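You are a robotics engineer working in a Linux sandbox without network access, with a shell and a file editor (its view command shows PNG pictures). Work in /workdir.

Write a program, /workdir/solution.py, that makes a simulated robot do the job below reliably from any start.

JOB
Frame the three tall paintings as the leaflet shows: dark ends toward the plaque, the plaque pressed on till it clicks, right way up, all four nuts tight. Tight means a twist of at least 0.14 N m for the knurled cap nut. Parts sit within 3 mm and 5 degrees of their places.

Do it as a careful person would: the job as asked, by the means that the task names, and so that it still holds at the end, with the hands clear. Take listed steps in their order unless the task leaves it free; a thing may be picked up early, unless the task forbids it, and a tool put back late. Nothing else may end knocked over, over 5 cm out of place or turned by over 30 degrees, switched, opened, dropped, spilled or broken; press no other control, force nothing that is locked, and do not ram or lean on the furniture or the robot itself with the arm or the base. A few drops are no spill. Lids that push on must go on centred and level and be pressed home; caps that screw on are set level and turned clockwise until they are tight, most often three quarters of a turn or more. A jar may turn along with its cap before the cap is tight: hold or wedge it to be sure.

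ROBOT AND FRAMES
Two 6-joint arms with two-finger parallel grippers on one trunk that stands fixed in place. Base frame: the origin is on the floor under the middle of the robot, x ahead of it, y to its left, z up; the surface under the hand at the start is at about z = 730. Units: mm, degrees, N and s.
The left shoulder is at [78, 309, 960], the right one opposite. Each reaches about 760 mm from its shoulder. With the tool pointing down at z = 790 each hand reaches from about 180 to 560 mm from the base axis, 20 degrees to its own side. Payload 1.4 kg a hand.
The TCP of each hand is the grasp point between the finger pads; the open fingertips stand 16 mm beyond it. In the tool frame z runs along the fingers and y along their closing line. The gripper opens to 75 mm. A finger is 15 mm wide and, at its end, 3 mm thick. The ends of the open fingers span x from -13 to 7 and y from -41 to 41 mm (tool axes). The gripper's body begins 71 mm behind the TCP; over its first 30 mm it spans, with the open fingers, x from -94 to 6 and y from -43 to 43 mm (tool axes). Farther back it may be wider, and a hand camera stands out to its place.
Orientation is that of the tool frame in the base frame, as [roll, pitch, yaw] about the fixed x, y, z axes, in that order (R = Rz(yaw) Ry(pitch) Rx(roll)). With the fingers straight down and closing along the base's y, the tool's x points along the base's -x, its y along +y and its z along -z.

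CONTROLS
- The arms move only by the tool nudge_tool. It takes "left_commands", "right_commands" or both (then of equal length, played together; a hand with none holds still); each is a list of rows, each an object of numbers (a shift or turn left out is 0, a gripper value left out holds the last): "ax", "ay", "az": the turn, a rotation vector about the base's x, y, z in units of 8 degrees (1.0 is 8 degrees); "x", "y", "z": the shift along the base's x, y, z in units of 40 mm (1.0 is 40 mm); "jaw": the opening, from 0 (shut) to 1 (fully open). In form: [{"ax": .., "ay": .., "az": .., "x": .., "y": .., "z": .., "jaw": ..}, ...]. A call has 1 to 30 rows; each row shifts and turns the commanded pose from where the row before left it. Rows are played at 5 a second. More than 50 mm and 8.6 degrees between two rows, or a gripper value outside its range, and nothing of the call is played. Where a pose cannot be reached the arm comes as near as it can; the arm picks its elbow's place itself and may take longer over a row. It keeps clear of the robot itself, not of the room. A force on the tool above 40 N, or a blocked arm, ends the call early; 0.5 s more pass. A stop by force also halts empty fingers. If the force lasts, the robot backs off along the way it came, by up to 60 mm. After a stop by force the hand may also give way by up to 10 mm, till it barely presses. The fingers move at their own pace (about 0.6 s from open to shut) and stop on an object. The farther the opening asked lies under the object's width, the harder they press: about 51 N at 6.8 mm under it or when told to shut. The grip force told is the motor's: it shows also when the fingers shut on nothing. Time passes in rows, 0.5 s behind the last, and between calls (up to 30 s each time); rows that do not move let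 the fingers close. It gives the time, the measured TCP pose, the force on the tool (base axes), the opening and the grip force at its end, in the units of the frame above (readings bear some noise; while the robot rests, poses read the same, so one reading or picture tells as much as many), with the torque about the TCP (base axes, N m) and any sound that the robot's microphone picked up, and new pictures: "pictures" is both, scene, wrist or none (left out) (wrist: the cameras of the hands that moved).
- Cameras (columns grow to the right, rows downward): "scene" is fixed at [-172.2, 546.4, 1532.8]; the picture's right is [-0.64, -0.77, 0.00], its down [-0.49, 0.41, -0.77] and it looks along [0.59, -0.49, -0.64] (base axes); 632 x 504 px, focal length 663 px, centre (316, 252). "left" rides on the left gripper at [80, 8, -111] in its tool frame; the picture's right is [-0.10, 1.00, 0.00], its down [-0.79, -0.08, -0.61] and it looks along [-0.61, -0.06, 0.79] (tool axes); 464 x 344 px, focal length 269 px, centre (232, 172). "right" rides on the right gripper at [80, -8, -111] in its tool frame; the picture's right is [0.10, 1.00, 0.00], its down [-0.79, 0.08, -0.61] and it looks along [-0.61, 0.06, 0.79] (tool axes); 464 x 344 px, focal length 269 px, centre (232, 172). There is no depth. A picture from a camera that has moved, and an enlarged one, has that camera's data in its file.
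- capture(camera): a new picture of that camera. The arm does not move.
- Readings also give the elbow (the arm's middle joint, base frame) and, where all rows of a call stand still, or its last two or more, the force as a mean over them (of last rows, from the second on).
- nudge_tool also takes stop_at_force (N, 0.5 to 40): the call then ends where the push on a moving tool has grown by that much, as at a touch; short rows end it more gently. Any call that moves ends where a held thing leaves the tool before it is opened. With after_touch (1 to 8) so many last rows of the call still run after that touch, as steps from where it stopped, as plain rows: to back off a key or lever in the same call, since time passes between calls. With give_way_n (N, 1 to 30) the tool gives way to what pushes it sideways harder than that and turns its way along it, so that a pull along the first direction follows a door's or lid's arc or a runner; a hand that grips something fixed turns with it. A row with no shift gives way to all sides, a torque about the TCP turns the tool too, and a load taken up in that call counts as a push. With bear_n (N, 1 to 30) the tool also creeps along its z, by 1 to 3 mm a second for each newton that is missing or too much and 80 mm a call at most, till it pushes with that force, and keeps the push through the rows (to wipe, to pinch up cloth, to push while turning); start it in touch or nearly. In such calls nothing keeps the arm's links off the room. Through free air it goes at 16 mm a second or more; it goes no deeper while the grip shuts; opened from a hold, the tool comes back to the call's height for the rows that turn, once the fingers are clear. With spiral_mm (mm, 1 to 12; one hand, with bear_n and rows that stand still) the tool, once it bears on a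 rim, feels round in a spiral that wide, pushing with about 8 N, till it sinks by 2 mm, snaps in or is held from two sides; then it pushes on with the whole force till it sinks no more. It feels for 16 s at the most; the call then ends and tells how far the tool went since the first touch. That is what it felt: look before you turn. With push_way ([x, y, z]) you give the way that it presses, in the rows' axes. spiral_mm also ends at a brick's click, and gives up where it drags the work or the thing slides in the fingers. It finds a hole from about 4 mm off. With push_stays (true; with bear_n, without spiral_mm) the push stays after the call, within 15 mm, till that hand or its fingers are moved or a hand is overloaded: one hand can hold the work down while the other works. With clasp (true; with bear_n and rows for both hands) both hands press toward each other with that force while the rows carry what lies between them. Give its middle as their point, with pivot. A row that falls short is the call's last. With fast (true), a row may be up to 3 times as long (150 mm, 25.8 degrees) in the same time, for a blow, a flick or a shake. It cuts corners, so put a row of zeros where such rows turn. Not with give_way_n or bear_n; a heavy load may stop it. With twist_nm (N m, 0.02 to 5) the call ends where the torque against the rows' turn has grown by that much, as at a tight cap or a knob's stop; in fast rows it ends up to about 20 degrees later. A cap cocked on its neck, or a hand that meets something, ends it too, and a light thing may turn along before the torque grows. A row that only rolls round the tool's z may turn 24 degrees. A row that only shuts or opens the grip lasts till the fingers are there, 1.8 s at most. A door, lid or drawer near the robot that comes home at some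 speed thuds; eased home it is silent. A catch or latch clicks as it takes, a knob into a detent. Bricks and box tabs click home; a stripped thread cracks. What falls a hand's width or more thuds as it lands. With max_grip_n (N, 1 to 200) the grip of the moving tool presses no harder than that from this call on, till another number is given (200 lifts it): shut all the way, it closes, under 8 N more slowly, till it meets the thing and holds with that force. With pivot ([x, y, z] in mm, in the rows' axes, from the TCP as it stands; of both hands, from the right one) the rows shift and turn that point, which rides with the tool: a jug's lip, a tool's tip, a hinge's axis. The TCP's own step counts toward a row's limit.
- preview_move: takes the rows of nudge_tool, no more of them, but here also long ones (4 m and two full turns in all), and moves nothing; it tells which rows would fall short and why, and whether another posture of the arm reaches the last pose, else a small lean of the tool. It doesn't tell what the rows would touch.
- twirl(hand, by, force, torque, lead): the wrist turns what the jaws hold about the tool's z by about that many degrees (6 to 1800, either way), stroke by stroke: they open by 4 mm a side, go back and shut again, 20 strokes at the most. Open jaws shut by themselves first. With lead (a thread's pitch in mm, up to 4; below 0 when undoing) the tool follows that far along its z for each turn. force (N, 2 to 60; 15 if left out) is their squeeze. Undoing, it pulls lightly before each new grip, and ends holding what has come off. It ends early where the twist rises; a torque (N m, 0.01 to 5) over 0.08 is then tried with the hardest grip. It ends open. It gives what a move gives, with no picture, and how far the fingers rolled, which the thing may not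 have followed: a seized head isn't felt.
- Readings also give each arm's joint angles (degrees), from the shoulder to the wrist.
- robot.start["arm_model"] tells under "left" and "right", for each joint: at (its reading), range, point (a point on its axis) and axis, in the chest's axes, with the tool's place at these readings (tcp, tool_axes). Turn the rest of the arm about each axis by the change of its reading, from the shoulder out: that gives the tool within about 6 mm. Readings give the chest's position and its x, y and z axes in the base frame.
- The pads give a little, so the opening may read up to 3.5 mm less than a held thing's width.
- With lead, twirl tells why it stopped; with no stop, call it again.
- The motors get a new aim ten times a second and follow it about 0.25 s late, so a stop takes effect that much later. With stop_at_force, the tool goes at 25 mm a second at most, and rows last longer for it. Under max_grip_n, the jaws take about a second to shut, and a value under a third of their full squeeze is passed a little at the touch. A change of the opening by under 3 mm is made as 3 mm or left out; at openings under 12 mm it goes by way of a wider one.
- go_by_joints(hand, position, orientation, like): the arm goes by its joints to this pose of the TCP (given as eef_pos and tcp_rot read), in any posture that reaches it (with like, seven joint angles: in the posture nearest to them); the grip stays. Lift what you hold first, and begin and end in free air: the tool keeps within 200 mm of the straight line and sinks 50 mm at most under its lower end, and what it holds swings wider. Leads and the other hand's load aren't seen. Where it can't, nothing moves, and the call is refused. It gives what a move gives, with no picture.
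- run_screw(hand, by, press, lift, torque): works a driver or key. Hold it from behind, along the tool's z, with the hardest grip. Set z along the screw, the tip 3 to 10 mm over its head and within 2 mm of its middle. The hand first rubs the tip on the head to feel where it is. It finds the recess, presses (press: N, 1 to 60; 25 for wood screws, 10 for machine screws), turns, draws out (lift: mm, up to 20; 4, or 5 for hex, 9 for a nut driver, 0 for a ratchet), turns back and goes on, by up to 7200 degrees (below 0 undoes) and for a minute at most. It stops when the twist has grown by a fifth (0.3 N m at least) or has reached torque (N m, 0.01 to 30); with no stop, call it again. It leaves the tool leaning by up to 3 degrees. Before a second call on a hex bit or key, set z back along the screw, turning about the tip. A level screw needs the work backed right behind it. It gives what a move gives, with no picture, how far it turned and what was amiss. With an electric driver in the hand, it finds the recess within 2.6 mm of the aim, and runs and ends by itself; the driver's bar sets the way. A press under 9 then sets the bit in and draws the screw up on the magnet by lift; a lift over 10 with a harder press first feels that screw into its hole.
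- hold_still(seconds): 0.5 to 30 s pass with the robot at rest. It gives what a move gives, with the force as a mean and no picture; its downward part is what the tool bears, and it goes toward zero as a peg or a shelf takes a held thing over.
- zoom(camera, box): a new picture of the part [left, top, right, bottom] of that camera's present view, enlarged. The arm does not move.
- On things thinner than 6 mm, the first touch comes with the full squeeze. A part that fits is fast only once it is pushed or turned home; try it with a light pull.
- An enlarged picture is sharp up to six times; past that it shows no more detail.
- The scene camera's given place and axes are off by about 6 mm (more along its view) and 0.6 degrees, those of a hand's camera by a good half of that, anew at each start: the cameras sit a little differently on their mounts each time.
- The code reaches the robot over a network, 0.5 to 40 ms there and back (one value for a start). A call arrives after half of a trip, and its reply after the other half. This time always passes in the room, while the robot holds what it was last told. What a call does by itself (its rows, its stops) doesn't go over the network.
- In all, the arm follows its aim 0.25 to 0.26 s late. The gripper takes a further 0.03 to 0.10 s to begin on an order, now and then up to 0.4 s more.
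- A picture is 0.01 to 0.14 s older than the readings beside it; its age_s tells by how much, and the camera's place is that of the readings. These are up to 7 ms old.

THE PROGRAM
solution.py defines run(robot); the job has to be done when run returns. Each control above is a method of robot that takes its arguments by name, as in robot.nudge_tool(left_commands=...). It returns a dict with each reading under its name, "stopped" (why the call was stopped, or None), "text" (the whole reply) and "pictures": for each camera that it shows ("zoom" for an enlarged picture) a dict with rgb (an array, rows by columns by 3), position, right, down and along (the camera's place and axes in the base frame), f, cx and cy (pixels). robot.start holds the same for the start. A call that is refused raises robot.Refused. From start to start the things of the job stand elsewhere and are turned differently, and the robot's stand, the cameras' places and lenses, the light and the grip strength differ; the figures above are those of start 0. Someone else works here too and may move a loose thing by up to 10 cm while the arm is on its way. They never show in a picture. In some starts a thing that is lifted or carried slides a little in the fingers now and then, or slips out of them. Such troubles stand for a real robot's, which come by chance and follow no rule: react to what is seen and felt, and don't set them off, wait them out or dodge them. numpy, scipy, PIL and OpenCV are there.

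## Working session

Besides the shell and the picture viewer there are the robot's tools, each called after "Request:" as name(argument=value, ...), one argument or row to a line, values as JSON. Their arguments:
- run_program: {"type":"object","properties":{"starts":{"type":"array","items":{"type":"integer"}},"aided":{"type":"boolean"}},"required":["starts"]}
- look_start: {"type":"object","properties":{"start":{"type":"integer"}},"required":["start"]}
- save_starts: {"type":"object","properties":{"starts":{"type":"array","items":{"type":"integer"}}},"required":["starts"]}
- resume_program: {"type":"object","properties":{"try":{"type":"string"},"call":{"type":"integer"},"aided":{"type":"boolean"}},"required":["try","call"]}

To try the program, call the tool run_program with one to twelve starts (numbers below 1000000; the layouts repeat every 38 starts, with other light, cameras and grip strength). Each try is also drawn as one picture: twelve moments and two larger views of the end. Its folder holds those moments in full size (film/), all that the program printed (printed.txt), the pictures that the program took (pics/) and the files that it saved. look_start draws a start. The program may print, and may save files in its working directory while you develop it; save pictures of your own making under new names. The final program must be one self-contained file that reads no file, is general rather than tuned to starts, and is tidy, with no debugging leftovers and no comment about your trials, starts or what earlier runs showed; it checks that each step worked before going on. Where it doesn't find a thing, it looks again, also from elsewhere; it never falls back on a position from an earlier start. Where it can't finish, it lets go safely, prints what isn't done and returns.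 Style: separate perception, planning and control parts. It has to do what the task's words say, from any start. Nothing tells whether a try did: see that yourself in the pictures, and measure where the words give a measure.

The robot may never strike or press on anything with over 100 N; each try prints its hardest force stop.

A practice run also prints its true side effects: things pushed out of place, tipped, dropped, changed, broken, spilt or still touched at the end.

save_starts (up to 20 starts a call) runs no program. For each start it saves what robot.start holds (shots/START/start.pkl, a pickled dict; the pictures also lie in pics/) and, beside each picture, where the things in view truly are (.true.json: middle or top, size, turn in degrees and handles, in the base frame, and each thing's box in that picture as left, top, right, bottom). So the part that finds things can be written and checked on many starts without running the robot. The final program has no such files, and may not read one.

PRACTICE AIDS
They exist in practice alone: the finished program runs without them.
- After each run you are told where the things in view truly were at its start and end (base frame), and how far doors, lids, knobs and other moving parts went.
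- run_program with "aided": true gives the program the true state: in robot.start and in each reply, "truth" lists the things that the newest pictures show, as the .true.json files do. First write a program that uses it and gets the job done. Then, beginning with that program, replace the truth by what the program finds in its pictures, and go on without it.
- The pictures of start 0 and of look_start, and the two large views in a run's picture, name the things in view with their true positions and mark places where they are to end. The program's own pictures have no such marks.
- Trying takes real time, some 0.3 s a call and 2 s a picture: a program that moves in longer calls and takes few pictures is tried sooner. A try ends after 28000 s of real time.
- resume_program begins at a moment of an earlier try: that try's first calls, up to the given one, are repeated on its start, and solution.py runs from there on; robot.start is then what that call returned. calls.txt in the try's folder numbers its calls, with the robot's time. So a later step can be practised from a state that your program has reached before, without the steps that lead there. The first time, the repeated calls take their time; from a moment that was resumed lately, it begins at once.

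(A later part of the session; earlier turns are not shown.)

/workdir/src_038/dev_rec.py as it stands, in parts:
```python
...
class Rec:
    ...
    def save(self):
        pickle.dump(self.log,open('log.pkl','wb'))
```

Request:
run_program(
  starts=[126,127,128,129,130,131,132,133,134,135,136,137],
)

```text
start 126: the program ran to its end; ended at 2684 s after 1982 calls; force stops 0; side effects: none; picture: runs/038_start126/film.png
truly, at the start (base frame, mm): frame back board middle [449.0, -76.0, 752.0], turned -86.0 degrees; mounting cleat middle [352.0, -268.0, 745.0], turned -90.0 degrees; tall orange painting middle [500.0, -360.0, 746.0], turned -90.0 degrees; mounting cleat middle [352.0, -334.0, 745.0], turned -90.0 degrees; tall pink painting middle [500.0, -442.0, 746.0], turned -90.0 degrees; mounting cleat middle [352.0, -400.0, 745.0], turned -90.0 degrees; tall blue painting middle [500.0, -278.0, 746.0], turned -90.0 degrees; long frame rail middle [440.0, 317.0, 750.0], turned -3.0 degrees; short frame rail middle [434.0, 222.0, 750.0], turned -3.0 degrees; long frame rail middle [437.0, 269.0, 750.0], turned -3.0 degrees; short frame rail middle [432.0, 174.0, 750.0], turned -3.0 degrees; title plaque middle [352.0, -458.0, 745.0], turned 0.0 degrees; knurled cap nut middle [264.0, 120.0, 738.0], turned -90.0 degrees; knurled cap nut middle [394.0, 130.0, 746.0], turned -66.0 degrees; knurled cap nut middle [466.0, 82.0, 746.0], turned 172.0 degrees; knurled cap nut middle [509.0, 112.0, 746.0], turned -93.0 degrees
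truly, at the end (base frame, mm): frame back board middle [386.0, -60.0, 752.0], turned -86.0 degrees; tall orange painting middle [391.0, 3.0, 755.0], turned -86.0 degrees; tall pink painting middle [396.0, -60.0, 755.0], turned -86.0 degrees; tall blue painting middle [400.0, -124.0, 755.0], turned -86.0 degrees; long frame rail middle [296.0, -66.0, 753.0], turned -86.0 degrees; short frame rail middle [379.0, 49.0, 753.0], turned 4.0 degrees; long frame rail middle [476.0, -54.0, 753.0], turned -86.0 degrees; short frame rail middle [394.0, -169.0, 753.0], turned 4.0 degrees; title plaque middle [320.0, -65.0, 748.0], turned -87.0 degrees; knurled cap nut middle [289.0, 43.0, 773.0], turned -90.0 degrees; knurled cap nut middle [304.0, -176.0, 773.0], turned -57.0 degrees; knurled cap nut middle [484.0, -164.0, 773.0], turned -164.0 degrees; knurled cap nut middle [469.0, 56.0, 773.0], turned 20.0 degrees; canvas board middle [430.0, -360.0, 734.0], turned -90.0 degrees; frame rail board middle [434.0, 212.0, 734.0], turned -93.0 degrees; red tea towel middle [677.0, -515.0, 748.0], its own corners [[714.0, -479.0, 731.0], [626.0, -446.0, 754.0], [590.0, -487.0, 733.0], [682.0, -644.0, 731.0]], 33% lying open
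The triptych is framed.

start 127: the program ran to its end; ended at 2589 s after 1925 calls; force stops 0; side effects: none; picture: runs/038_start127/film.png
truly, at the start (base frame, mm): frame back board middle [371.0, -11.0, 752.0], turned 2.0 degrees; mounting cleat middle [302.0, -168.0, 745.0], turned -90.0 degrees; tall orange painting middle [450.0, -260.0, 746.0], turned -90.0 degrees; mounting cleat middle [302.0, -234.0, 745.0], turned -90.0 degrees; tall pink painting middle [450.0, -342.0, 746.0], turned -90.0 degrees; mounting cleat middle [302.0, -300.0, 745.0], turned -90.0 degrees; tall blue painting middle [450.0, -178.0, 746.0], turned -90.0 degrees; long frame rail middle [380.0, 411.0, 750.0], turned 0.0 degrees; short frame rail middle [380.0, 315.0, 750.0], turned 0.0 degrees; long frame rail middle [454.0, 357.0, 750.0], turned -179.0 degrees; short frame rail middle [380.0, 267.0, 750.0], turned 0.0 degrees; title plaque middle [260.0, -374.0, 745.0], turned 67.0 degrees; knurled cap nut middle [297.0, 233.0, 746.0], turned -98.0 degrees; knurled cap nut middle [342.0, 183.0, 746.0], turned 9.0 degrees; knurled cap nut middle [388.0, 226.0, 746.0], turned 110.0 degrees; knurled cap nut middle [472.0, 221.0, 746.0], turned -170.0 degrees
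truly, at the end (base frame, mm): frame back board middle [371.0, -8.0, 752.0], turned 4.0 degrees; tall orange painting middle [306.0, -4.0, 755.0], turned 5.0 degrees; tall pink painting middle [369.0, 3.0, 755.0], turned 5.0 degrees; tall blue painting middle [435.0, 6.0, 755.0], turned 4.0 degrees; long frame rail middle [378.0, -98.0, 753.0], turned 4.0 degrees; short frame rail middle [262.0, -16.0, 753.0], turned -86.0 degrees; long frame rail middle [364.0, 82.0, 753.0], turned -175.0 degrees; short frame rail middle [480.0, 1.0, 753.0], turned -86.0 degrees; title plaque middle [376.0, -74.0, 748.0], turned 4.0 degrees; knurled cap nut middle [255.0, 73.0, 773.0], turned -133.0 degrees; knurled cap nut middle [268.0, -106.0, 773.0], turned -1.0 degrees; knurled cap nut middle [488.0, -89.0, 773.0], turned 62.0 degrees; knurled cap nut middle [474.0, 90.0, 773.0], turned -111.0 degrees; frame rail board middle [380.0, 305.0, 734.0], turned -90.0 degrees; canvas board middle [380.0, -260.0, 734.0], turned -90.0 degrees; red tea towel middle [627.0, -415.0, 748.0], its own corners [[664.0, -379.0, 731.0], [576.0, -346.0, 754.0], [540.0, -387.0, 733.0], [632.0, -544.0, 731.0]], 33% lying open
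The triptych is framed.

start 128: the program ran to its end; ended at 3023 s after 2183 calls; force stops 0; side effects: none; picture: runs/038_start128/film.png
truly, at the start (base frame, mm): frame back board middle [552.0, -42.0, 752.0], turned -88.0 degrees; mounting cleat middle [452.0, -218.0, 745.0], turned -90.0 degrees; tall orange painting middle [600.0, -310.0, 746.0], turned -90.0 degrees; mounting cleat middle [452.0, -284.0, 745.0], turned -90.0 degrees; tall pink painting middle [582.0, -388.0, 746.0], turned -79.0 degrees; mounting cleat middle [452.0, -350.0, 745.0], turned -90.0 degrees; tall blue painting middle [600.0, -228.0, 746.0], turned -90.0 degrees; long frame rail middle [505.0, 394.0, 748.0], turned 163.0 degrees; short frame rail middle [371.0, 155.0, 739.0], turned -95.0 degrees; long frame rail middle [533.0, 309.0, 750.0], turned -3.0 degrees; short frame rail middle [529.0, 213.0, 750.0], turned -3.0 degrees; title plaque middle [452.0, -408.0, 745.0], turned 0.0 degrees; knurled cap nut middle [445.0, 160.0, 746.0], turned -93.0 degrees; knurled cap nut middle [497.0, 178.0, 746.0], turned -107.0 degrees; knurled cap nut middle [553.0, 155.0, 746.0], turned -93.0 degrees; knurled cap nut middle [577.0, 251.0, 746.0], turned 175.0 degrees
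truly, at the end (base frame, mm): frame back board middle [431.0, -40.0, 752.0], turned -90.0 degrees; tall orange painting middle [439.0, 23.0, 755.0], turned -90.0 degrees; tall pink painting middle [441.0, -41.0, 755.0], turned -90.0 degrees; tall blue painting middle [440.0, -104.0, 755.0], turned -90.0 degrees; long frame rail middle [340.0, -41.0, 753.0], turned 90.0 degrees; short frame rail middle [430.0, 70.0, 753.0], turned 0.0 degrees; long frame rail middle [521.0, -39.0, 753.0], turned -90.0 degrees; short frame rail middle [432.0, -150.0, 753.0], turned -180.0 degrees; title plaque middle [365.0, -40.0, 748.0], turned -91.0 degrees; knurled cap nut middle [340.0, 69.0, 773.0], turned -121.0 degrees; knurled cap nut middle [520.0, 71.0, 773.0], turned -59.0 degrees; knurled cap nut middle [521.0, -149.0, 773.0], turned 85.0 degrees; knurled cap nut middle [341.0, -151.0, 773.0], turned 166.0 degrees; canvas board middle [530.0, -310.0, 734.0], turned -90.0 degrees; frame rail board middle [530.0, 251.0, 734.0], turned -93.0 degrees
The triptych is framed.

start 129: the program ran to its end; ended at 2822 s after 2135 calls; force stops 0; side effects: none; picture: runs/038_start129/film.png
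truly, at the start (base frame, mm): frame back board middle [417.0, 28.0, 752.0], turned 12.0 degrees; mounting cleat middle [273.0, -171.0, 745.0], turned -73.0 degrees; tall orange painting middle [450.0, -260.0, 746.0], turned -90.0 degrees; mounting cleat middle [302.0, -234.0, 745.0], turned -90.0 degrees; tall pink painting middle [450.0, -342.0, 746.0], turned -90.0 degrees; mounting cleat middle [302.0, -300.0, 745.0], turned -90.0 degrees; tall blue painting middle [450.0, -178.0, 746.0], turned -90.0 degrees; long frame rail middle [375.0, 424.0, 750.0], turned -3.0 degrees; short frame rail middle [370.0, 328.0, 750.0], turned -3.0 degrees; long frame rail middle [373.0, 376.0, 750.0], turned -3.0 degrees; short frame rail middle [367.0, 280.0, 750.0], turned -3.0 degrees; title plaque middle [302.0, -358.0, 745.0], turned 0.0 degrees; knurled cap nut middle [252.0, 212.0, 746.0], turned -115.0 degrees; knurled cap nut middle [319.0, 217.0, 746.0], turned -61.0 degrees; knurled cap nut middle [402.0, 210.0, 746.0], turned 81.0 degrees; knurled cap nut middle [453.0, 235.0, 746.0], turned -50.0 degrees
truly, at the end (base frame, mm): frame back board middle [387.0, 24.0, 752.0], turned 0.0 degrees; tall orange painting middle [323.0, 33.0, 755.0], turned 0.0 degrees; tall pink painting middle [386.0, 34.0, 755.0], turned 0.0 degrees; tall blue painting middle [450.0, 33.0, 755.0], turned 0.0 degrees; long frame rail middle [387.0, -67.0, 753.0], turned 0.0 degrees; short frame rail middle [277.0, 24.0, 753.0], turned -90.0 degrees; long frame rail middle [387.0, 114.0, 753.0], turned 0.0 degrees; short frame rail middle [497.0, 24.0, 753.0], turned -90.0 degrees; title plaque middle [387.0, -42.0, 748.0], turned 0.0 degrees; knurled cap nut middle [277.0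, -67.0, 773.0], turned -129.0 degrees; knurled cap nut middle [277.0, 113.0, 773.0], turned -42.0 degrees; knurled cap nut middle [497.0, -66.0, 773.0], turned 59.0 degrees; knurled cap nut middle [497.0, 114.0, 773.0], turned -62.0 degrees; frame rail board middle [369.0, 318.0, 734.0], turned -93.0 degrees; canvas board middle [380.0, -260.0, 734.0], turned -90.0 degrees; red tea towel middle [628.0, -415.0, 748.0], its own corners [[664.0, -379.0, 731.0], [576.0, -345.0, 754.0], [540.0, -387.0, 733.0], [632.0, -544.0, 731.0]], 33% lying open
The triptych is framed.

start 130: the program ran to its end; ended at 2785 s after 2051 calls; force stops 0; side effects: none; picture: runs/038_start130/film.png
truly, at the start (base frame, mm): frame back board middle [541.0, -76.0, 752.0], turned -90.0 degrees; mounting cleat middle [402.0, -268.0, 745.0], turned -90.0 degrees; tall orange painting middle [550.0, -360.0, 746.0], turned -90.0 degrees; mounting cleat middle [402.0, -334.0, 745.0], turned -90.0 degrees; tall pink painting middle [550.0, -442.0, 746.0], turned -90.0 degrees; mounting cleat middle [402.0, -400.0, 745.0], turned -90.0 degrees; tall blue painting middle [550.0, -278.0, 746.0], turned -90.0 degrees; long frame rail middle [534.0, 344.0, 748.0], turned -23.0 degrees; short frame rail middle [495.0, 211.0, 750.0], turned -4.0 degrees; long frame rail middle [499.0, 259.0, 750.0], turned -4.0 degrees; short frame rail middle [492.0, 163.0, 750.0], turned -4.0 degrees; title plaque middle [402.0, -458.0, 745.0], turned 0.0 degrees; knurled cap nut middle [385.0, 126.0, 746.0], turned 173.0 degrees; knurled cap nut middle [425.0, 112.0, 746.0], turned 44.0 degrees; knurled cap nut middle [514.0, 120.0, 746.0], turned 90.0 degrees; knurled cap nut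 middle [569.0, 100.0, 746.0], turned -94.0 degrees
truly, at the end (base frame, mm): frame back board middle [395.0, -67.0, 752.0], turned -89.0 degrees; tall orange painting middle [403.0, -3.0, 755.0], turned -89.0 degrees; tall pink painting middle [405.0, -67.0, 755.0], turned -89.0 degrees; tall blue painting middle [404.0, -131.0, 755.0], turned -89.0 degrees; long frame rail middle [304.0, -67.0, 753.0], turned -89.0 degrees; short frame rail middle [393.0, 43.0, 753.0], turned 1.0 degrees; long frame rail middle [484.0, -65.0, 753.0], turned -89.0 degrees; short frame rail middle [397.0, -176.0, 753.0], turned -179.0 degrees; title plaque middle [329.0, -68.0, 748.0], turned -90.0 degrees; knurled cap nut middle [303.0, 42.0, 773.0], turned -86.0 degrees; knurled cap nut middle [306.0, -178.0, 773.0], turned 48.0 degrees; knurled cap nut middle [483.0, 44.0, 773.0], turned 118.0 degrees; knurled cap nut middle [486.0, -176.0, 773.0], turned -173.0 degrees; canvas board middle [480.0, -360.0, 734.0], turned -90.0 degrees; frame rail board middle [495.0, 201.0, 734.0], turned -94.0 degrees
Trying again: the arm was stopped (stopped in row 5 (right hand): the held thing left the tool; the commanded pose is now the measured one)
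Trying again: the arm was stopped (stopped in row 6 (left hand): the held thing left the tool; the commanded pose is now the measured one)
The triptych is framed.

start 131: the program ran to its end; ended at 2669 s after 1975 calls; force stops 0; side effects: none; picture: runs/038_start131/film.png
truly, at the start (base frame, mm): frame back board middle [573.0, 23.0, 752.0], turned -89.0 degrees; mounting cleat middle [405.0, -174.0, 745.0], turned 79.0 degrees; tall orange painting middle [600.0, -260.0, 746.0], turned -90.0 degrees; mounting cleat middle [504.0, -167.0, 745.0], turned 173.0 degrees; tall pink painting middle [600.0, -342.0, 746.0], turned -90.0 degrees; mounting cleat middle [419.0, -275.0, 745.0], turned 92.0 degrees; tall blue painting middle [600.0, -178.0, 746.0], turned -90.0 degrees; long frame rail middle [535.0, 423.0, 750.0], turned 3.0 degrees; short frame rail middle [539.0, 327.0, 750.0], turned 3.0 degrees; long frame rail middle [537.0, 375.0, 750.0], turned 3.0 degrees; short frame rail middle [542.0, 279.0, 750.0], turned 3.0 degrees; title plaque middle [452.0, -358.0, 745.0], turned 0.0 degrees; knurled cap nut middle [370.0, 201.0, 738.0], turned -73.0 degrees; knurled cap nut middle [517.0, 221.0, 746.0], turned -87.0 degrees; knurled cap nut middle [554.0, 245.0, 746.0], turned 19.0 degrees; knurled cap nut middle [625.0, 226.0, 746.0], turned -87.0 degrees
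truly, at the end (base frame, mm): frame back board middle [426.0, 25.0, 752.0], turned -89.0 degrees; tall orange painting middle [435.0, 89.0, 755.0], turned -89.0 degrees; tall pink painting middle [437.0, 25.0, 755.0], turned -90.0 degrees; tall blue painting middle [436.0, -39.0, 755.0], turned -89.0 degrees; long frame rail middle [335.0, 25.0, 753.0], turned -89.0 degrees; short frame rail middle [424.0, 135.0, 753.0], turned 1.0 degrees; long frame rail middle [516.0, 26.0, 753.0], turned -89.0 degrees; short frame rail middle [427.0, -84.0, 753.0], turned 1.0 degrees; title plaque middle [360.0, 25.0, 748.0], turned -90.0 degrees; knurled cap nut middle [335.0, 134.0, 773.0], turned -50.0 degrees; knurled cap nut middle [517.0, -84.0, 773.0], turned -55.0 degrees; knurled cap nut middle [515.0, 136.0, 773.0], turned 73.0 degrees; knurled cap nut middle [337.0, -86.0, 773.0], turned -144.0 degrees; frame rail board middle [540.0, 317.0, 734.0], turned -87.0 degrees; canvas board middle [530.0, -260.0, 734.0], turned -90.0 degrees
The triptych is framed.

start 132: the program ran to its end; ended at 3092 s after 2321 calls; force stops 0; side effects: none; picture: runs/038_start132/film.png
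truly, at the start (base frame, mm): frame back board middle [508.0, 21.0, 752.0], turned 11.0 degrees; mounting cleat middle [467.0, -152.0, 745.0], turned 82.0 degrees; tall orange painting middle [600.0, -260.0, 746.0], turned -90.0 degrees; mounting cleat middle [452.0, -234.0, 745.0], turned -90.0 degrees; tall pink painting middle [600.0, -342.0, 746.0], turned -90.0 degrees; mounting cleat middle [445.0, -308.0, 745.0], turned 83.0 degrees; tall blue painting middle [600.0, -178.0, 746.0], turned -90.0 degrees; long frame rail middle [519.0, 413.0, 750.0], turned 1.0 degrees; short frame rail middle [521.0, 317.0, 750.0], turned 1.0 degrees; long frame rail middle [520.0, 365.0, 750.0], turned 1.0 degrees; short frame rail middle [521.0, 269.0, 750.0], turned 1.0 degrees; title plaque middle [452.0, -358.0, 745.0], turned 0.0 degrees; knurled cap nut middle [368.0, 287.0, 739.0], turned -97.0 degrees; knurled cap nut middle [484.0, 193.0, 746.0], turned 90.0 degrees; knurled cap nut middle [555.0, 184.0, 746.0], turned -137.0 degrees; knurled cap nut middle [603.0, 213.0, 746.0], turned -89.0 degrees
truly, at the end (base frame, mm): frame back board middle [438.0, 16.0, 752.0], turned 3.0 degrees; tall orange painting middle [374.0, 22.0, 755.0], turned 3.0 degrees; tall pink painting middle [437.0, 27.0, 755.0], turned 3.0 degrees; tall blue painting middle [501.0, 29.0, 755.0], turned 3.0 degrees; long frame rail middle [444.0, -73.0, 753.0], turned 3.0 degrees; short frame rail middle [329.0, 10.0, 753.0], turned -87.0 degrees; long frame rail middle [433.0, 106.0, 753.0], turned 3.0 degrees; short frame rail middle [548.0, 23.0, 753.0], turned -87.0 degrees; title plaque middle [442.0, -50.0, 748.0], turned 3.0 degrees; knurled cap nut middle [323.0, 99.0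, 773.0], turned 137.0 degrees; knurled cap nut middle [543.0, 113.0, 773.0], turned -169.0 degrees; knurled cap nut middle [554.0, -67.0, 773.0], turned -85.0 degrees; frame rail board middle [521.0, 307.0, 734.0], turned -89.0 degrees; canvas board middle [530.0, -260.0, 734.0], turned -90.0 degrees
The triptych is framed.

start 133: the program ran to its end; ended at 2873 s after 2120 calls; force stops 0; side effects: none; picture: runs/038_start133/film.png
truly, at the start (base frame, mm): frame back board middle [387.0, -131.0, 752.0], turned 25.0 degrees; mounting cleat middle [302.0, -318.0, 745.0], turned -90.0 degrees; tall orange painting middle [450.0, -410.0, 746.0], turned -90.0 degrees; mounting cleat middle [289.0, -371.0, 745.0], turned -90.0 degrees; tall pink painting middle [444.0, -525.0, 746.0], turned 129.0 degrees; mounting cleat middle [302.0, -450.0, 745.0], turned -90.0 degrees; tall blue painting middle [450.0, -328.0, 746.0], turned -90.0 degrees; long frame rail middle [382.0, 299.0, 748.0], turned 7.0 degrees; short frame rail middle [386.0, 170.0, 750.0], turned -2.0 degrees; long frame rail middle [438.0, 240.0, 750.0], turned 179.0 degrees; short frame rail middle [384.0, 122.0, 750.0], turned -2.0 degrees; title plaque middle [331.0, -514.0, 745.0], turned -8.0 degrees; knurled cap nut middle [355.0, 66.0, 746.0], turned -92.0 degrees; knurled cap nut middle [420.0, 66.0, 746.0], turned 63.0 degrees; knurled cap nut middle [463.0, 62.0, 746.0], turned -92.0 degrees; frame rail board middle [386.0, 160.0, 734.0], turned -92.0 degrees
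truly, at the end (base frame, mm): frame back board middle [392.0, -140.0, 752.0], turned 2.0 degrees; tall orange painting middle [328.0, -133.0, 755.0], turned 2.0 degrees; tall pink painting middle [392.0, -130.0, 755.0], turned 1.0 degrees; tall blue painting middle [455.0, -129.0, 755.0], turned 2.0 degrees; long frame rail middle [395.0, -231.0, 753.0], turned 2.0 degrees; short frame rail middle [282.0, -143.0, 753.0], turned -88.0 degrees; long frame rail middle [389.0, -50.0, 753.0], turned -178.0 degrees; short frame rail middle [502.0, -137.0, 753.0], turned 92.0 degrees; title plaque middle [394.0, -206.0, 748.0], turned 2.0 degrees; knurled cap nut middle [279.0, -54.0, 773.0], turned -83.0 degrees; knurled cap nut middle [285.0, -234.0, 773.0], turned -28.0 degrees; knurled cap nut middle [504.0, -227.0, 773.0], turned 25.0 degrees; knurled cap nut middle [499.0, -47.0, 773.0], turned -127.0 degrees; canvas board middle [380.0, -410.0, 734.0], turned -90.0 degrees; frame rail board middle [386.0, 160.0, 734.0], turned -92.0 degrees; red tea towel middle [627.0, -565.0, 748.0], its own corners [[664.0, -529.0, 731.0], [576.0, -496.0, 754.0], [540.0, -537.0, 733.0], [632.0, -694.0, 731.0]], 33% lying open
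The triptych is framed.

start 134: the program ran to its end; ended at 2647 s after 1946 calls; force stops 0; side effects: none; picture: runs/038_start134/film.png
truly, at the start (base frame, mm): frame back board middle [447.0, -44.0, 752.0], turned -89.0 degrees; mounting cleat middle [352.0, -218.0, 745.0], turned -90.0 degrees; tall orange painting middle [500.0, -310.0, 746.0], turned -90.0 degrees; mounting cleat middle [352.0, -284.0, 745.0], turned -90.0 degrees; tall pink painting middle [500.0, -392.0, 746.0], turned -90.0 degrees; mounting cleat middle [352.0, -350.0, 745.0], turned -90.0 degrees; tall blue painting middle [500.0, -228.0, 746.0], turned -90.0 degrees; long frame rail middle [484.0, 370.0, 750.0], turned -1.0 degrees; short frame rail middle [430.0, 265.0, 750.0], turned 0.0 degrees; long frame rail middle [430.0, 313.0, 750.0], turned 0.0 degrees; short frame rail middle [430.0, 217.0, 750.0], turned 0.0 degrees; title plaque middle [352.0, -408.0, 745.0], turned 0.0 degrees; knurled cap nut middle [266.0, 203.0, 738.0], turned -6.0 degrees; knurled cap nut middle [412.0, 162.0, 746.0], turned -3.0 degrees; knurled cap nut middle [457.0, 160.0, 746.0], turned -90.0 degrees; knurled cap nut middle [526.0, 128.0, 746.0], turned -148.0 degrees
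truly, at the end (base frame, mm): frame back board middle [386.0, -39.0, 752.0], turned -89.0 degrees; tall orange painting middle [393.0, 25.0, 755.0], turned -88.0 degrees; tall pink painting middle [395.0, -39.0, 755.0], turned -88.0 degrees; tall blue painting middle [396.0, -103.0, 755.0], turned -88.0 degrees; long frame rail middle [295.0, -41.0, 753.0], turned -89.0 degrees; short frame rail middle [382.0, 71.0, 753.0], turned 1.0 degrees; long frame rail middle [476.0, -36.0, 753.0], turned -89.0 degrees; short frame rail middle [388.0, -148.0, 753.0], turned 1.0 degrees; title plaque middle [320.0, -40.0, 748.0], turned -88.0 degrees; knurled cap nut middle [293.0, 69.0, 773.0], turned -89.0 degrees; knurled cap nut middle [298.0, -151.0, 773.0], turned 5.0 degrees; knurled cap nut middle [473.0, 73.0, 773.0], turned -62.0 degrees; knurled cap nut middle [478.0, -147.0, 773.0], turned 9.0 degrees; canvas board middle [430.0, -310.0, 734.0], turned -90.0 degrees; frame rail board middle [430.0, 255.0, 734.0], turned -90.0 degrees; red tea towel middle [678.0, -465.0, 748.0], its own corners [[714.0, -429.0, 731.0], [626.0, -395.0, 754.0], [590.0, -437.0, 733.0], [682.0, -594.0, 731.0]], 33% lying open
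The triptych is framed.

start 135: the program ran to its end; ended at 2496 s after 1827 calls; force stops 0; side effects: none; picture: runs/038_start135/film.png
truly, at the start (base frame, mm): frame back board middle [529.0, 19.0, 752.0], turned -90.0 degrees; mounting cleat middle [424.0, -144.0, 745.0], turned 91.0 degrees; tall orange painting middle [600.0, -260.0, 746.0], turned -90.0 degrees; mounting cleat middle [452.0, -234.0, 745.0], turned -90.0 degrees; tall pink painting middle [600.0, -342.0, 746.0], turned -90.0 degrees; mounting cleat middle [452.0, -300.0, 745.0], turned -90.0 degrees; tall blue painting middle [600.0, -178.0, 746.0], turned -90.0 degrees; long frame rail middle [530.0, 411.0, 750.0], turned 0.0 degrees; short frame rail middle [530.0, 315.0, 750.0], turned 0.0 degrees; long frame rail middle [530.0, 363.0, 750.0], turned 0.0 degrees; short frame rail middle [530.0, 267.0, 750.0], turned 0.0 degrees; title plaque middle [453.0, -368.0, 745.0], turned -72.0 degrees; knurled cap nut middle [372.0, 292.0, 738.0], turned 147.0 degrees; knurled cap nut middle [503.0, 210.0, 746.0], turned -90.0 degrees; knurled cap nut middle [557.0, 226.0, 746.0], turned -99.0 degrees; knurled cap nut middle [609.0, 185.0, 746.0], turned 83.0 degrees
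truly, at the end (base frame, mm): frame back board middle [424.0, 22.0, 752.0], turned -90.0 degrees; tall orange painting middle [434.0, 85.0, 755.0], turned -90.0 degrees; tall pink painting middle [435.0, 21.0, 755.0], turned -90.0 degrees; tall blue painting middle [433.0, -43.0, 755.0], turned -91.0 degrees; long frame rail middle [334.0, 22.0, 753.0], turned -90.0 degrees; short frame rail middle [424.0, 131.0, 753.0], turned 0.0 degrees; long frame rail middle [514.0, 21.0, 753.0], turned -90.0 degrees; short frame rail middle [424.0, -88.0, 753.0], turned 0.0 degrees; title plaque middle [358.0, 22.0, 748.0], turned -91.0 degrees; knurled cap nut middle [335.0, 132.0, 773.0], turned -110.0 degrees; knurled cap nut middle [515.0, 131.0, 773.0], turned -62.0 degrees; knurled cap nut middle [333.0, -88.0, 773.0], turned -68.0 degrees; knurled cap nut middle [513.0, -89.0, 773.0], turned 74.0 degrees; frame rail board middle [530.0, 305.0, 734.0], turned -90.0 degrees; canvas board middle [530.0, -260.0, 734.0], turned -90.0 degrees
The triptych is framed.

start 136: the program ran to its end; ended at 3076 s after 2244 calls; force stops 0; side effects: none; picture: runs/038_start136/film.png
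truly, at the start (base frame, mm): frame back board middle [523.0, -27.0, 752.0], turned 93.0 degrees; mounting cleat middle [452.0, -218.0, 745.0], turned -90.0 degrees; tall orange painting middle [600.0, -310.0, 746.0], turned -90.0 degrees; mounting cleat middle [452.0, -284.0, 745.0], turned -90.0 degrees; tall pink painting middle [600.0, -392.0, 746.0], turned -90.0 degrees; mounting cleat middle [452.0, -350.0, 745.0], turned -90.0 degrees; tall blue painting middle [600.0, -228.0, 746.0], turned -90.0 degrees; long frame rail middle [530.0, 361.0, 750.0], turned 0.0 degrees; short frame rail middle [571.0, 294.0, 750.0], turned -3.0 degrees; long frame rail middle [367.0, 196.0, 742.0], turned 88.0 degrees; short frame rail middle [530.0, 217.0, 750.0], turned 0.0 degrees; title plaque middle [460.0, -426.0, 745.0], turned -101.0 degrees; knurled cap nut middle [407.0, 219.0, 746.0], turned 93.0 degrees; knurled cap nut middle [488.0, 139.0, 746.0], turned -14.0 degrees; knurled cap nut middle [578.0, 173.0, 746.0], turned 173.0 degrees; knurled cap nut middle [611.0, 160.0, 746.0], turned -90.0 degrees
truly, at the end (base frame, mm): frame back board middle [426.0, -27.0, 752.0], turned 90.0 degrees; tall orange painting middle [416.0, -91.0, 755.0], turned 90.0 degrees; tall pink painting middle [416.0, -28.0, 755.0], turned 90.0 degrees; tall blue painting middle [416.0, 36.0, 755.0], turned 90.0 degrees; long frame rail middle [516.0, -28.0, 753.0], turned -90.0 degrees; short frame rail middle [425.0, -137.0, 753.0], turned -1.0 degrees; long frame rail middle [336.0, -27.0, 753.0], turned 90.0 degrees; short frame rail middle [426.0, 82.0, 753.0], turned 0.0 degrees; title plaque middle [492.0, -28.0, 748.0], turned 91.0 degrees; knurled cap nut middle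 [337.0, 83.0, 773.0], turned 108.0 degrees; knurled cap nut middle [517.0, 82.0, 773.0], turned 24.0 degrees; knurled cap nut middle [336.0, -137.0, 773.0], turned 121.0 degrees; knurled cap nut middle [516.0, -138.0, 773.0], turned 159.0 degrees; canvas board middle [530.0, -310.0, 734.0], turned -90.0 degrees; frame rail board middle [530.0, 255.0, 734.0], turned -90.0 degrees
Trying again: the nut is no longer where it was
The triptych is framed.

start 137: the program ran to its end; ended at 2630 s after 1921 calls; force stops 0; side effects: none; picture: runs/038_start137/film.png
truly, at the start (base frame, mm): frame back board middle [508.0, 24.0, 752.0], turned -91.0 degrees; mounting cleat middle [402.0, -168.0, 745.0], turned -90.0 degrees; tall orange painting middle [550.0, -260.0, 746.0], turned -90.0 degrees; mounting cleat middle [402.0, -234.0, 745.0], turned -90.0 degrees; tall pink painting middle [550.0, -342.0, 746.0], turned -90.0 degrees; mounting cleat middle [402.0, -300.0, 745.0], turned -90.0 degrees; tall blue painting middle [550.0, -178.0, 746.0], turned -90.0 degrees; long frame rail middle [525.0, 428.0, 750.0], turned -8.0 degrees; short frame rail middle [482.0, 338.0, 750.0], turned -3.0 degrees; long frame rail middle [484.0, 386.0, 750.0], turned -3.0 degrees; short frame rail middle [480.0, 290.0, 750.0], turned -3.0 degrees; title plaque middle [402.0, -358.0, 745.0], turned 0.0 degrees; knurled cap nut middle [373.0, 234.0, 746.0], turned 2.0 degrees; knurled cap nut middle [482.0, 257.0, 746.0], turned -94.0 degrees; knurled cap nut middle [508.0, 208.0, 746.0], turned 73.0 degrees; knurled cap nut middle [558.0, 230.0, 746.0], turned -93.0 degrees
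truly, at the end (base frame, mm): frame back board middle [379.0, 19.0, 752.0], turned -92.0 degrees; tall orange painting middle [391.0, 82.0, 755.0], turned -92.0 degrees; tall pink painting middle [390.0, 18.0, 755.0], turned -92.0 degrees; tall blue painting middle [387.0, -46.0, 755.0], turned -92.0 degrees; long frame rail middle [289.0, 23.0, 753.0], turned -92.0 degrees; short frame rail middle [383.0, 129.0, 753.0], turned -2.0 degrees; long frame rail middle [469.0, 17.0, 753.0], turned -92.0 degrees; short frame rail middle [376.0, -90.0, 753.0], turned -2.0 degrees; title plaque middle [314.0, 22.0, 748.0], turned -93.0 degrees; knurled cap nut middle [293.0, 132.0, 773.0], turned -24.0 degrees; knurled cap nut middle [473.0, 126.0, 773.0], turned -47.0 degrees; knurled cap nut middle [466.0, -93.0, 773.0], turned 97.0 degrees; knurled cap nut middle [286.0, -87.0, 773.0], turned -149.0 degrees; frame rail board middle [482.0, 328.0, 734.0], turned -93.0 degrees; canvas board middle [480.0, -260.0, 734.0], turned -90.0 degrees
The triptych is framed.
```

```bash
cd /workdir; ls runs/038_start130 runs/038_start130/film; ls runs/038_start130/pics | wc -l; cat runs/038_start130/printed.txt; grep -c . runs/038_start130/calls.txt; head -5 runs/038_start130/calls.txt; for s in $(seq 126 137); do echo $s $(grep -io 'snap\|thud\|crack' runs/038_start$s/calls.txt | sort | uniq -c); done
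```

```text
runs/038_start130:
calls.txt
film
film.png
pics
printed.txt
solution.py

runs/038_start130/film:
00_0s.png
01_49s.png
02_147s.png
03_231s.png
04_444s.png
05_682s.png
06_935s.png
07_1152s.png
08_1579s.png
09_1946s.png
10_2517s.png
11_2785s.png
996
Trying again: the arm was stopped (stopped in row 5 (right hand): the held thing left the tool; the commanded pose is now the measured one)
Trying again: the arm was stopped (stopped in row 6 (left hand): the held thing left the tool; the commanded pose is now the measured one)
The triptych is framed.
2051
1 0.8 s go_by_joints
2 1.8 s hold_still
3 3.2 s go_by_joints
4 4.2 s hold_still
5 6.5 s nudge_tool
126
127
128
129
130
131
132
133
134
135
136
137
```

View /workdir/runs/038_start132/film.png

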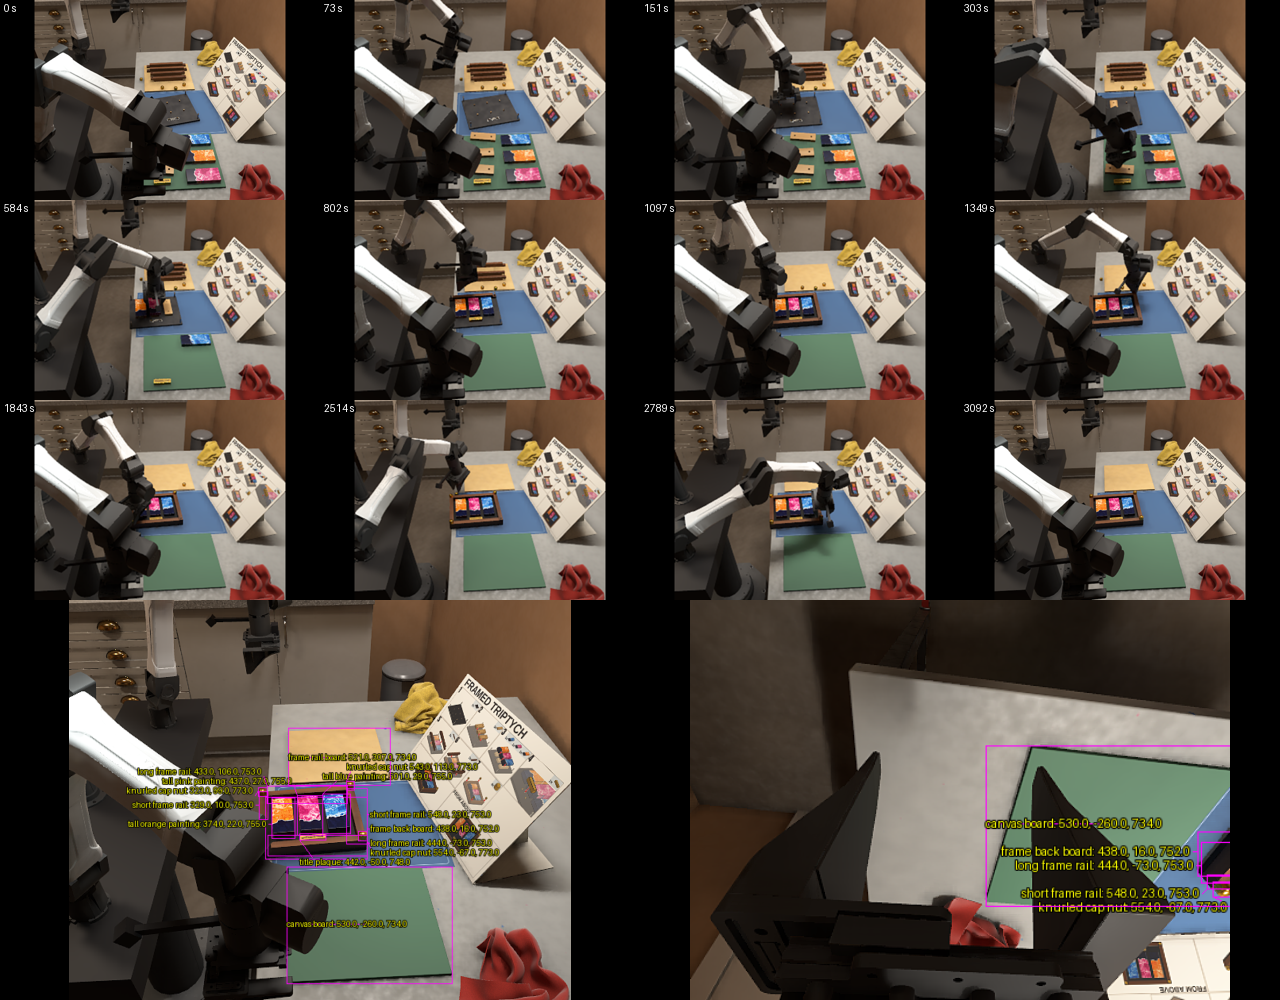

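```bash
cd /workdir && cat > last.py <<'E'
import sys,glob,os,re
from PIL import Image,ImageDraw
run,k=sys.argv[1],int(sys.argv[2]); starts=sys.argv[3:]
ims=[]
for s in starts:
    f=sorted(glob.glob(f'runs/{run}_start{s}/pics/*.png'),key=lambda p:int(re.match(r'\d+',os.path.basename(p)).group()))
    for p in f[-k:]:
        im=Image.open(p).convert('RGB').resize((464,344)); ImageDraw.Draw(im).text((4,4),f'{s} {os.path.basename(p)}',fill='yellow'); ims.append(im)
n=3; W=Image.new('RGB',(464*n,344*((len(ims)+n-1)//n)))
for i,im in enumerate(ims): W.paste(im,(464*(i%n),344*(i//n)))
W.save('v/last.png')
E
python3 last.py 038 3 132 130 136
cat > meas.py <<'E'
import numpy as np
D={126:[(386,-60,-86),(391,3,-86),(396,-60,-86),(400,-124,-86),(320,-65,-87)],
127:[(371,-8,4),(306,-4,5),(369,3,5),(435,6,4),(376,-74,4)],
128:[(431,-40,-90),(439,23,-90),(441,-41,-90),(440,-104,-90),(365,-40,-91)],
129:[(387,24,0),(323,33,0),(386,34,0),(450,33,0),(387,-42,0)],
130:[(395,-67,-89),(403,-3,-89),(405,-67,-89),(404,-131,-89),(329,-68,-90)],
131:[(426,25,-89),(435,89,-89),(437,25,-90),(436,-39,-89),(360,25,-90)],
132:[(438,16,3),(374,22,3),(437,27,3),(501,29,3),(442,-50,3)],
133:[(392,-140,2),(328,-133,2),(392,-130,1),(455,-129,2),(394,-206,2)],
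134:[(386,-39,-89),(393,25,-88),(395,-39,-88),(396,-103,-88),(320,-40,-88)],
135:[(424,22,-90),(434,85,-90),(435,21,-90),(433,-43,-91),(358,22,-91)],
136:[(426,-27,90),(416,-91,90),(416,-28,90),(416,36,90),(492,-28,91)],
137:[(379,19,-92),(391,82,-92),(390,18,-92),(387,-46,-92),(314,22,-93)]}
for s,(b,*P) in D.items():
    a=np.radians(b[2]); R=np.array([[np.cos(a),np.sin(a)],[-np.sin(a),np.cos(a)]])
    print(s,[(tuple(np.round(R@(np.array(p[:2])-b[:2])-n,1).tolist()),p[2]-b[2]) for p,n in zip(P,[(-64,10),(0,10),(64,10),(0,-66)])])
E
python3 meas.py
```

```text
126 [((1.5, -0.6), 0), ((0.7, -0.0), 0), ((0.8, -0.5), 0), ((0.4, -0.2), -1)]
127 [((-0.6, -1.5), 1), ((-1.2, 1.1), 1), ((0.8, -0.5), 0), ((0.4, -0.2), 0)]
128 [((1.0, -2.0), 0), ((1.0, 0.0), 0), ((0.0, -1.0), 0), ((-0.0, 0.0), -1)]
129 [((0.0, -1.0), 0), ((-1.0, 0.0), 0), ((-1.0, -1.0), 0), ((0.0, 0.0), 0)]
130 [((0.1, -0.9), 0), ((0.2, -0.0), 0), ((0.1, -2.1), 0), ((-0.2, -0.0), -1)]
131 [((0.2, 0.1), 0), ((0.2, 1.0), -1), ((0.2, -1.1), 0), ((-1.2, 0.0), -1)]
132 [((0.4, -0.7), 0), ((-0.4, 1.0), 0), ((-0.4, -0.3), 0), ((0.5, -0.1), 0)]
133 [((0.3, -0.8), 0), ((0.3, -0.0), -1), ((-0.7, -1.2), 0), ((-0.3, -0.0), 0)]
134 [((0.1, -1.9), 1), ((0.2, -1.0), 1), ((0.2, -1.1), 1), ((-0.2, -0.0), 1)]
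135 [((1.0, 0.0), 0), ((1.0, 1.0), 0), ((1.0, -1.0), -1), ((-0.0, 0.0), -1)]
136 [((0.0, -0.0), 0), ((-1.0, 0.0), 0), ((-1.0, 0.0), 0), ((-1.0, 0.0), 1)]
137 [((0.6, -0.2), 0), ((0.6, 1.0), 0), ((0.7, 0.3), 0), ((-0.7, 0.9), -1)]
```

View /workdir/v/last.png

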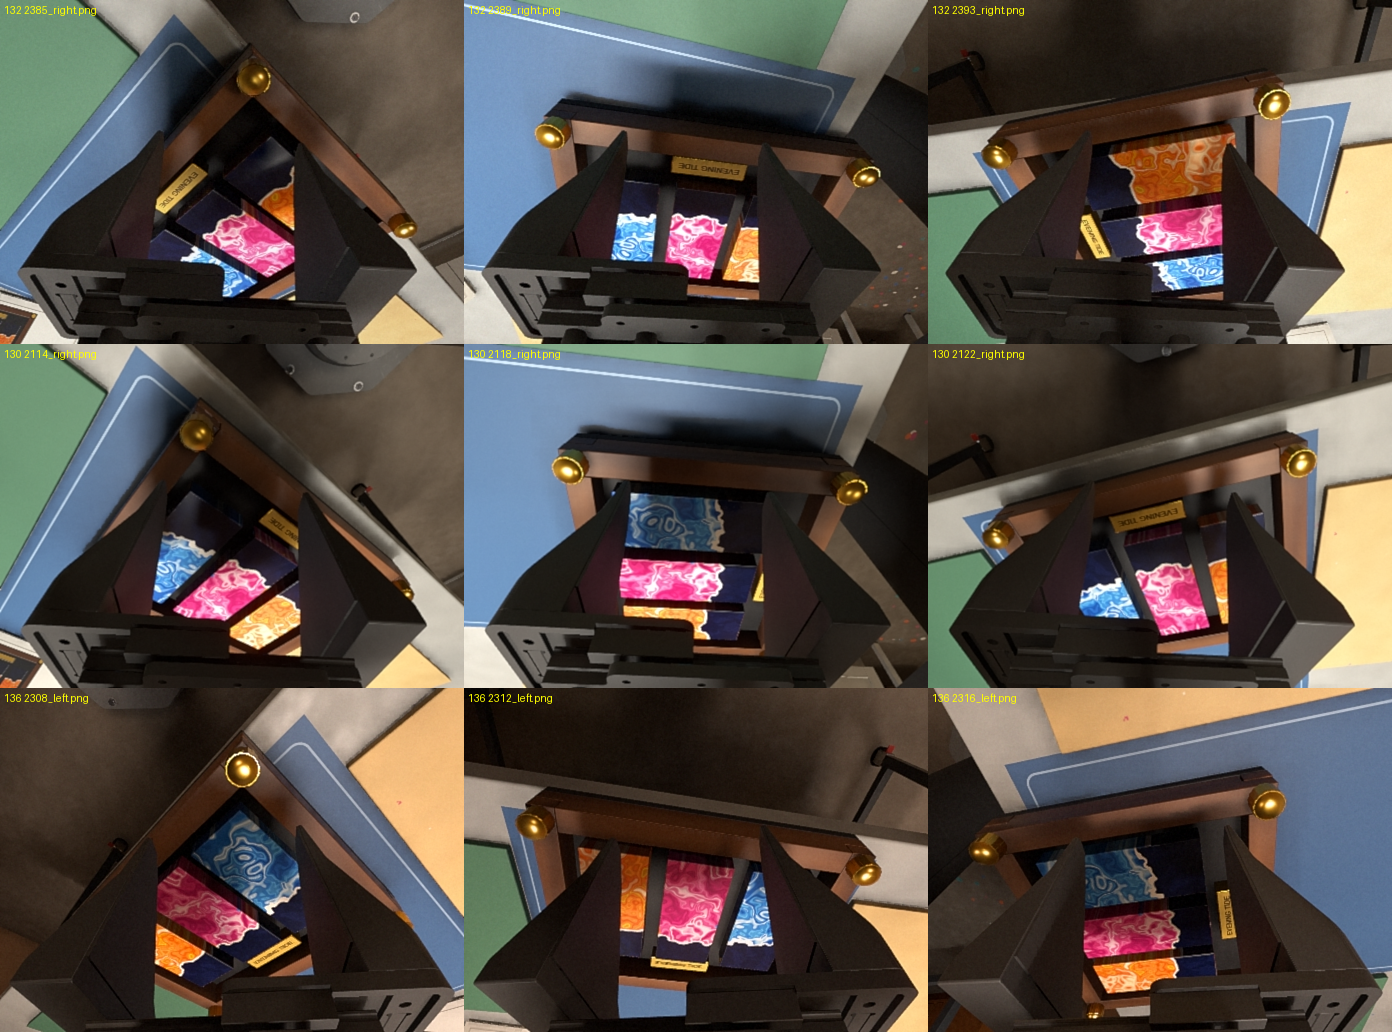

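```bash
cd /workdir; grep -v 's \(nudge_tool\|go_by_joints\|hold_still\|capture\|zoom\)$' runs/038_start130/calls.txt | head; cmp solution.py runs/038_start130/solution.py && cp solution.py final_038.py
```

```text
(no output)
```

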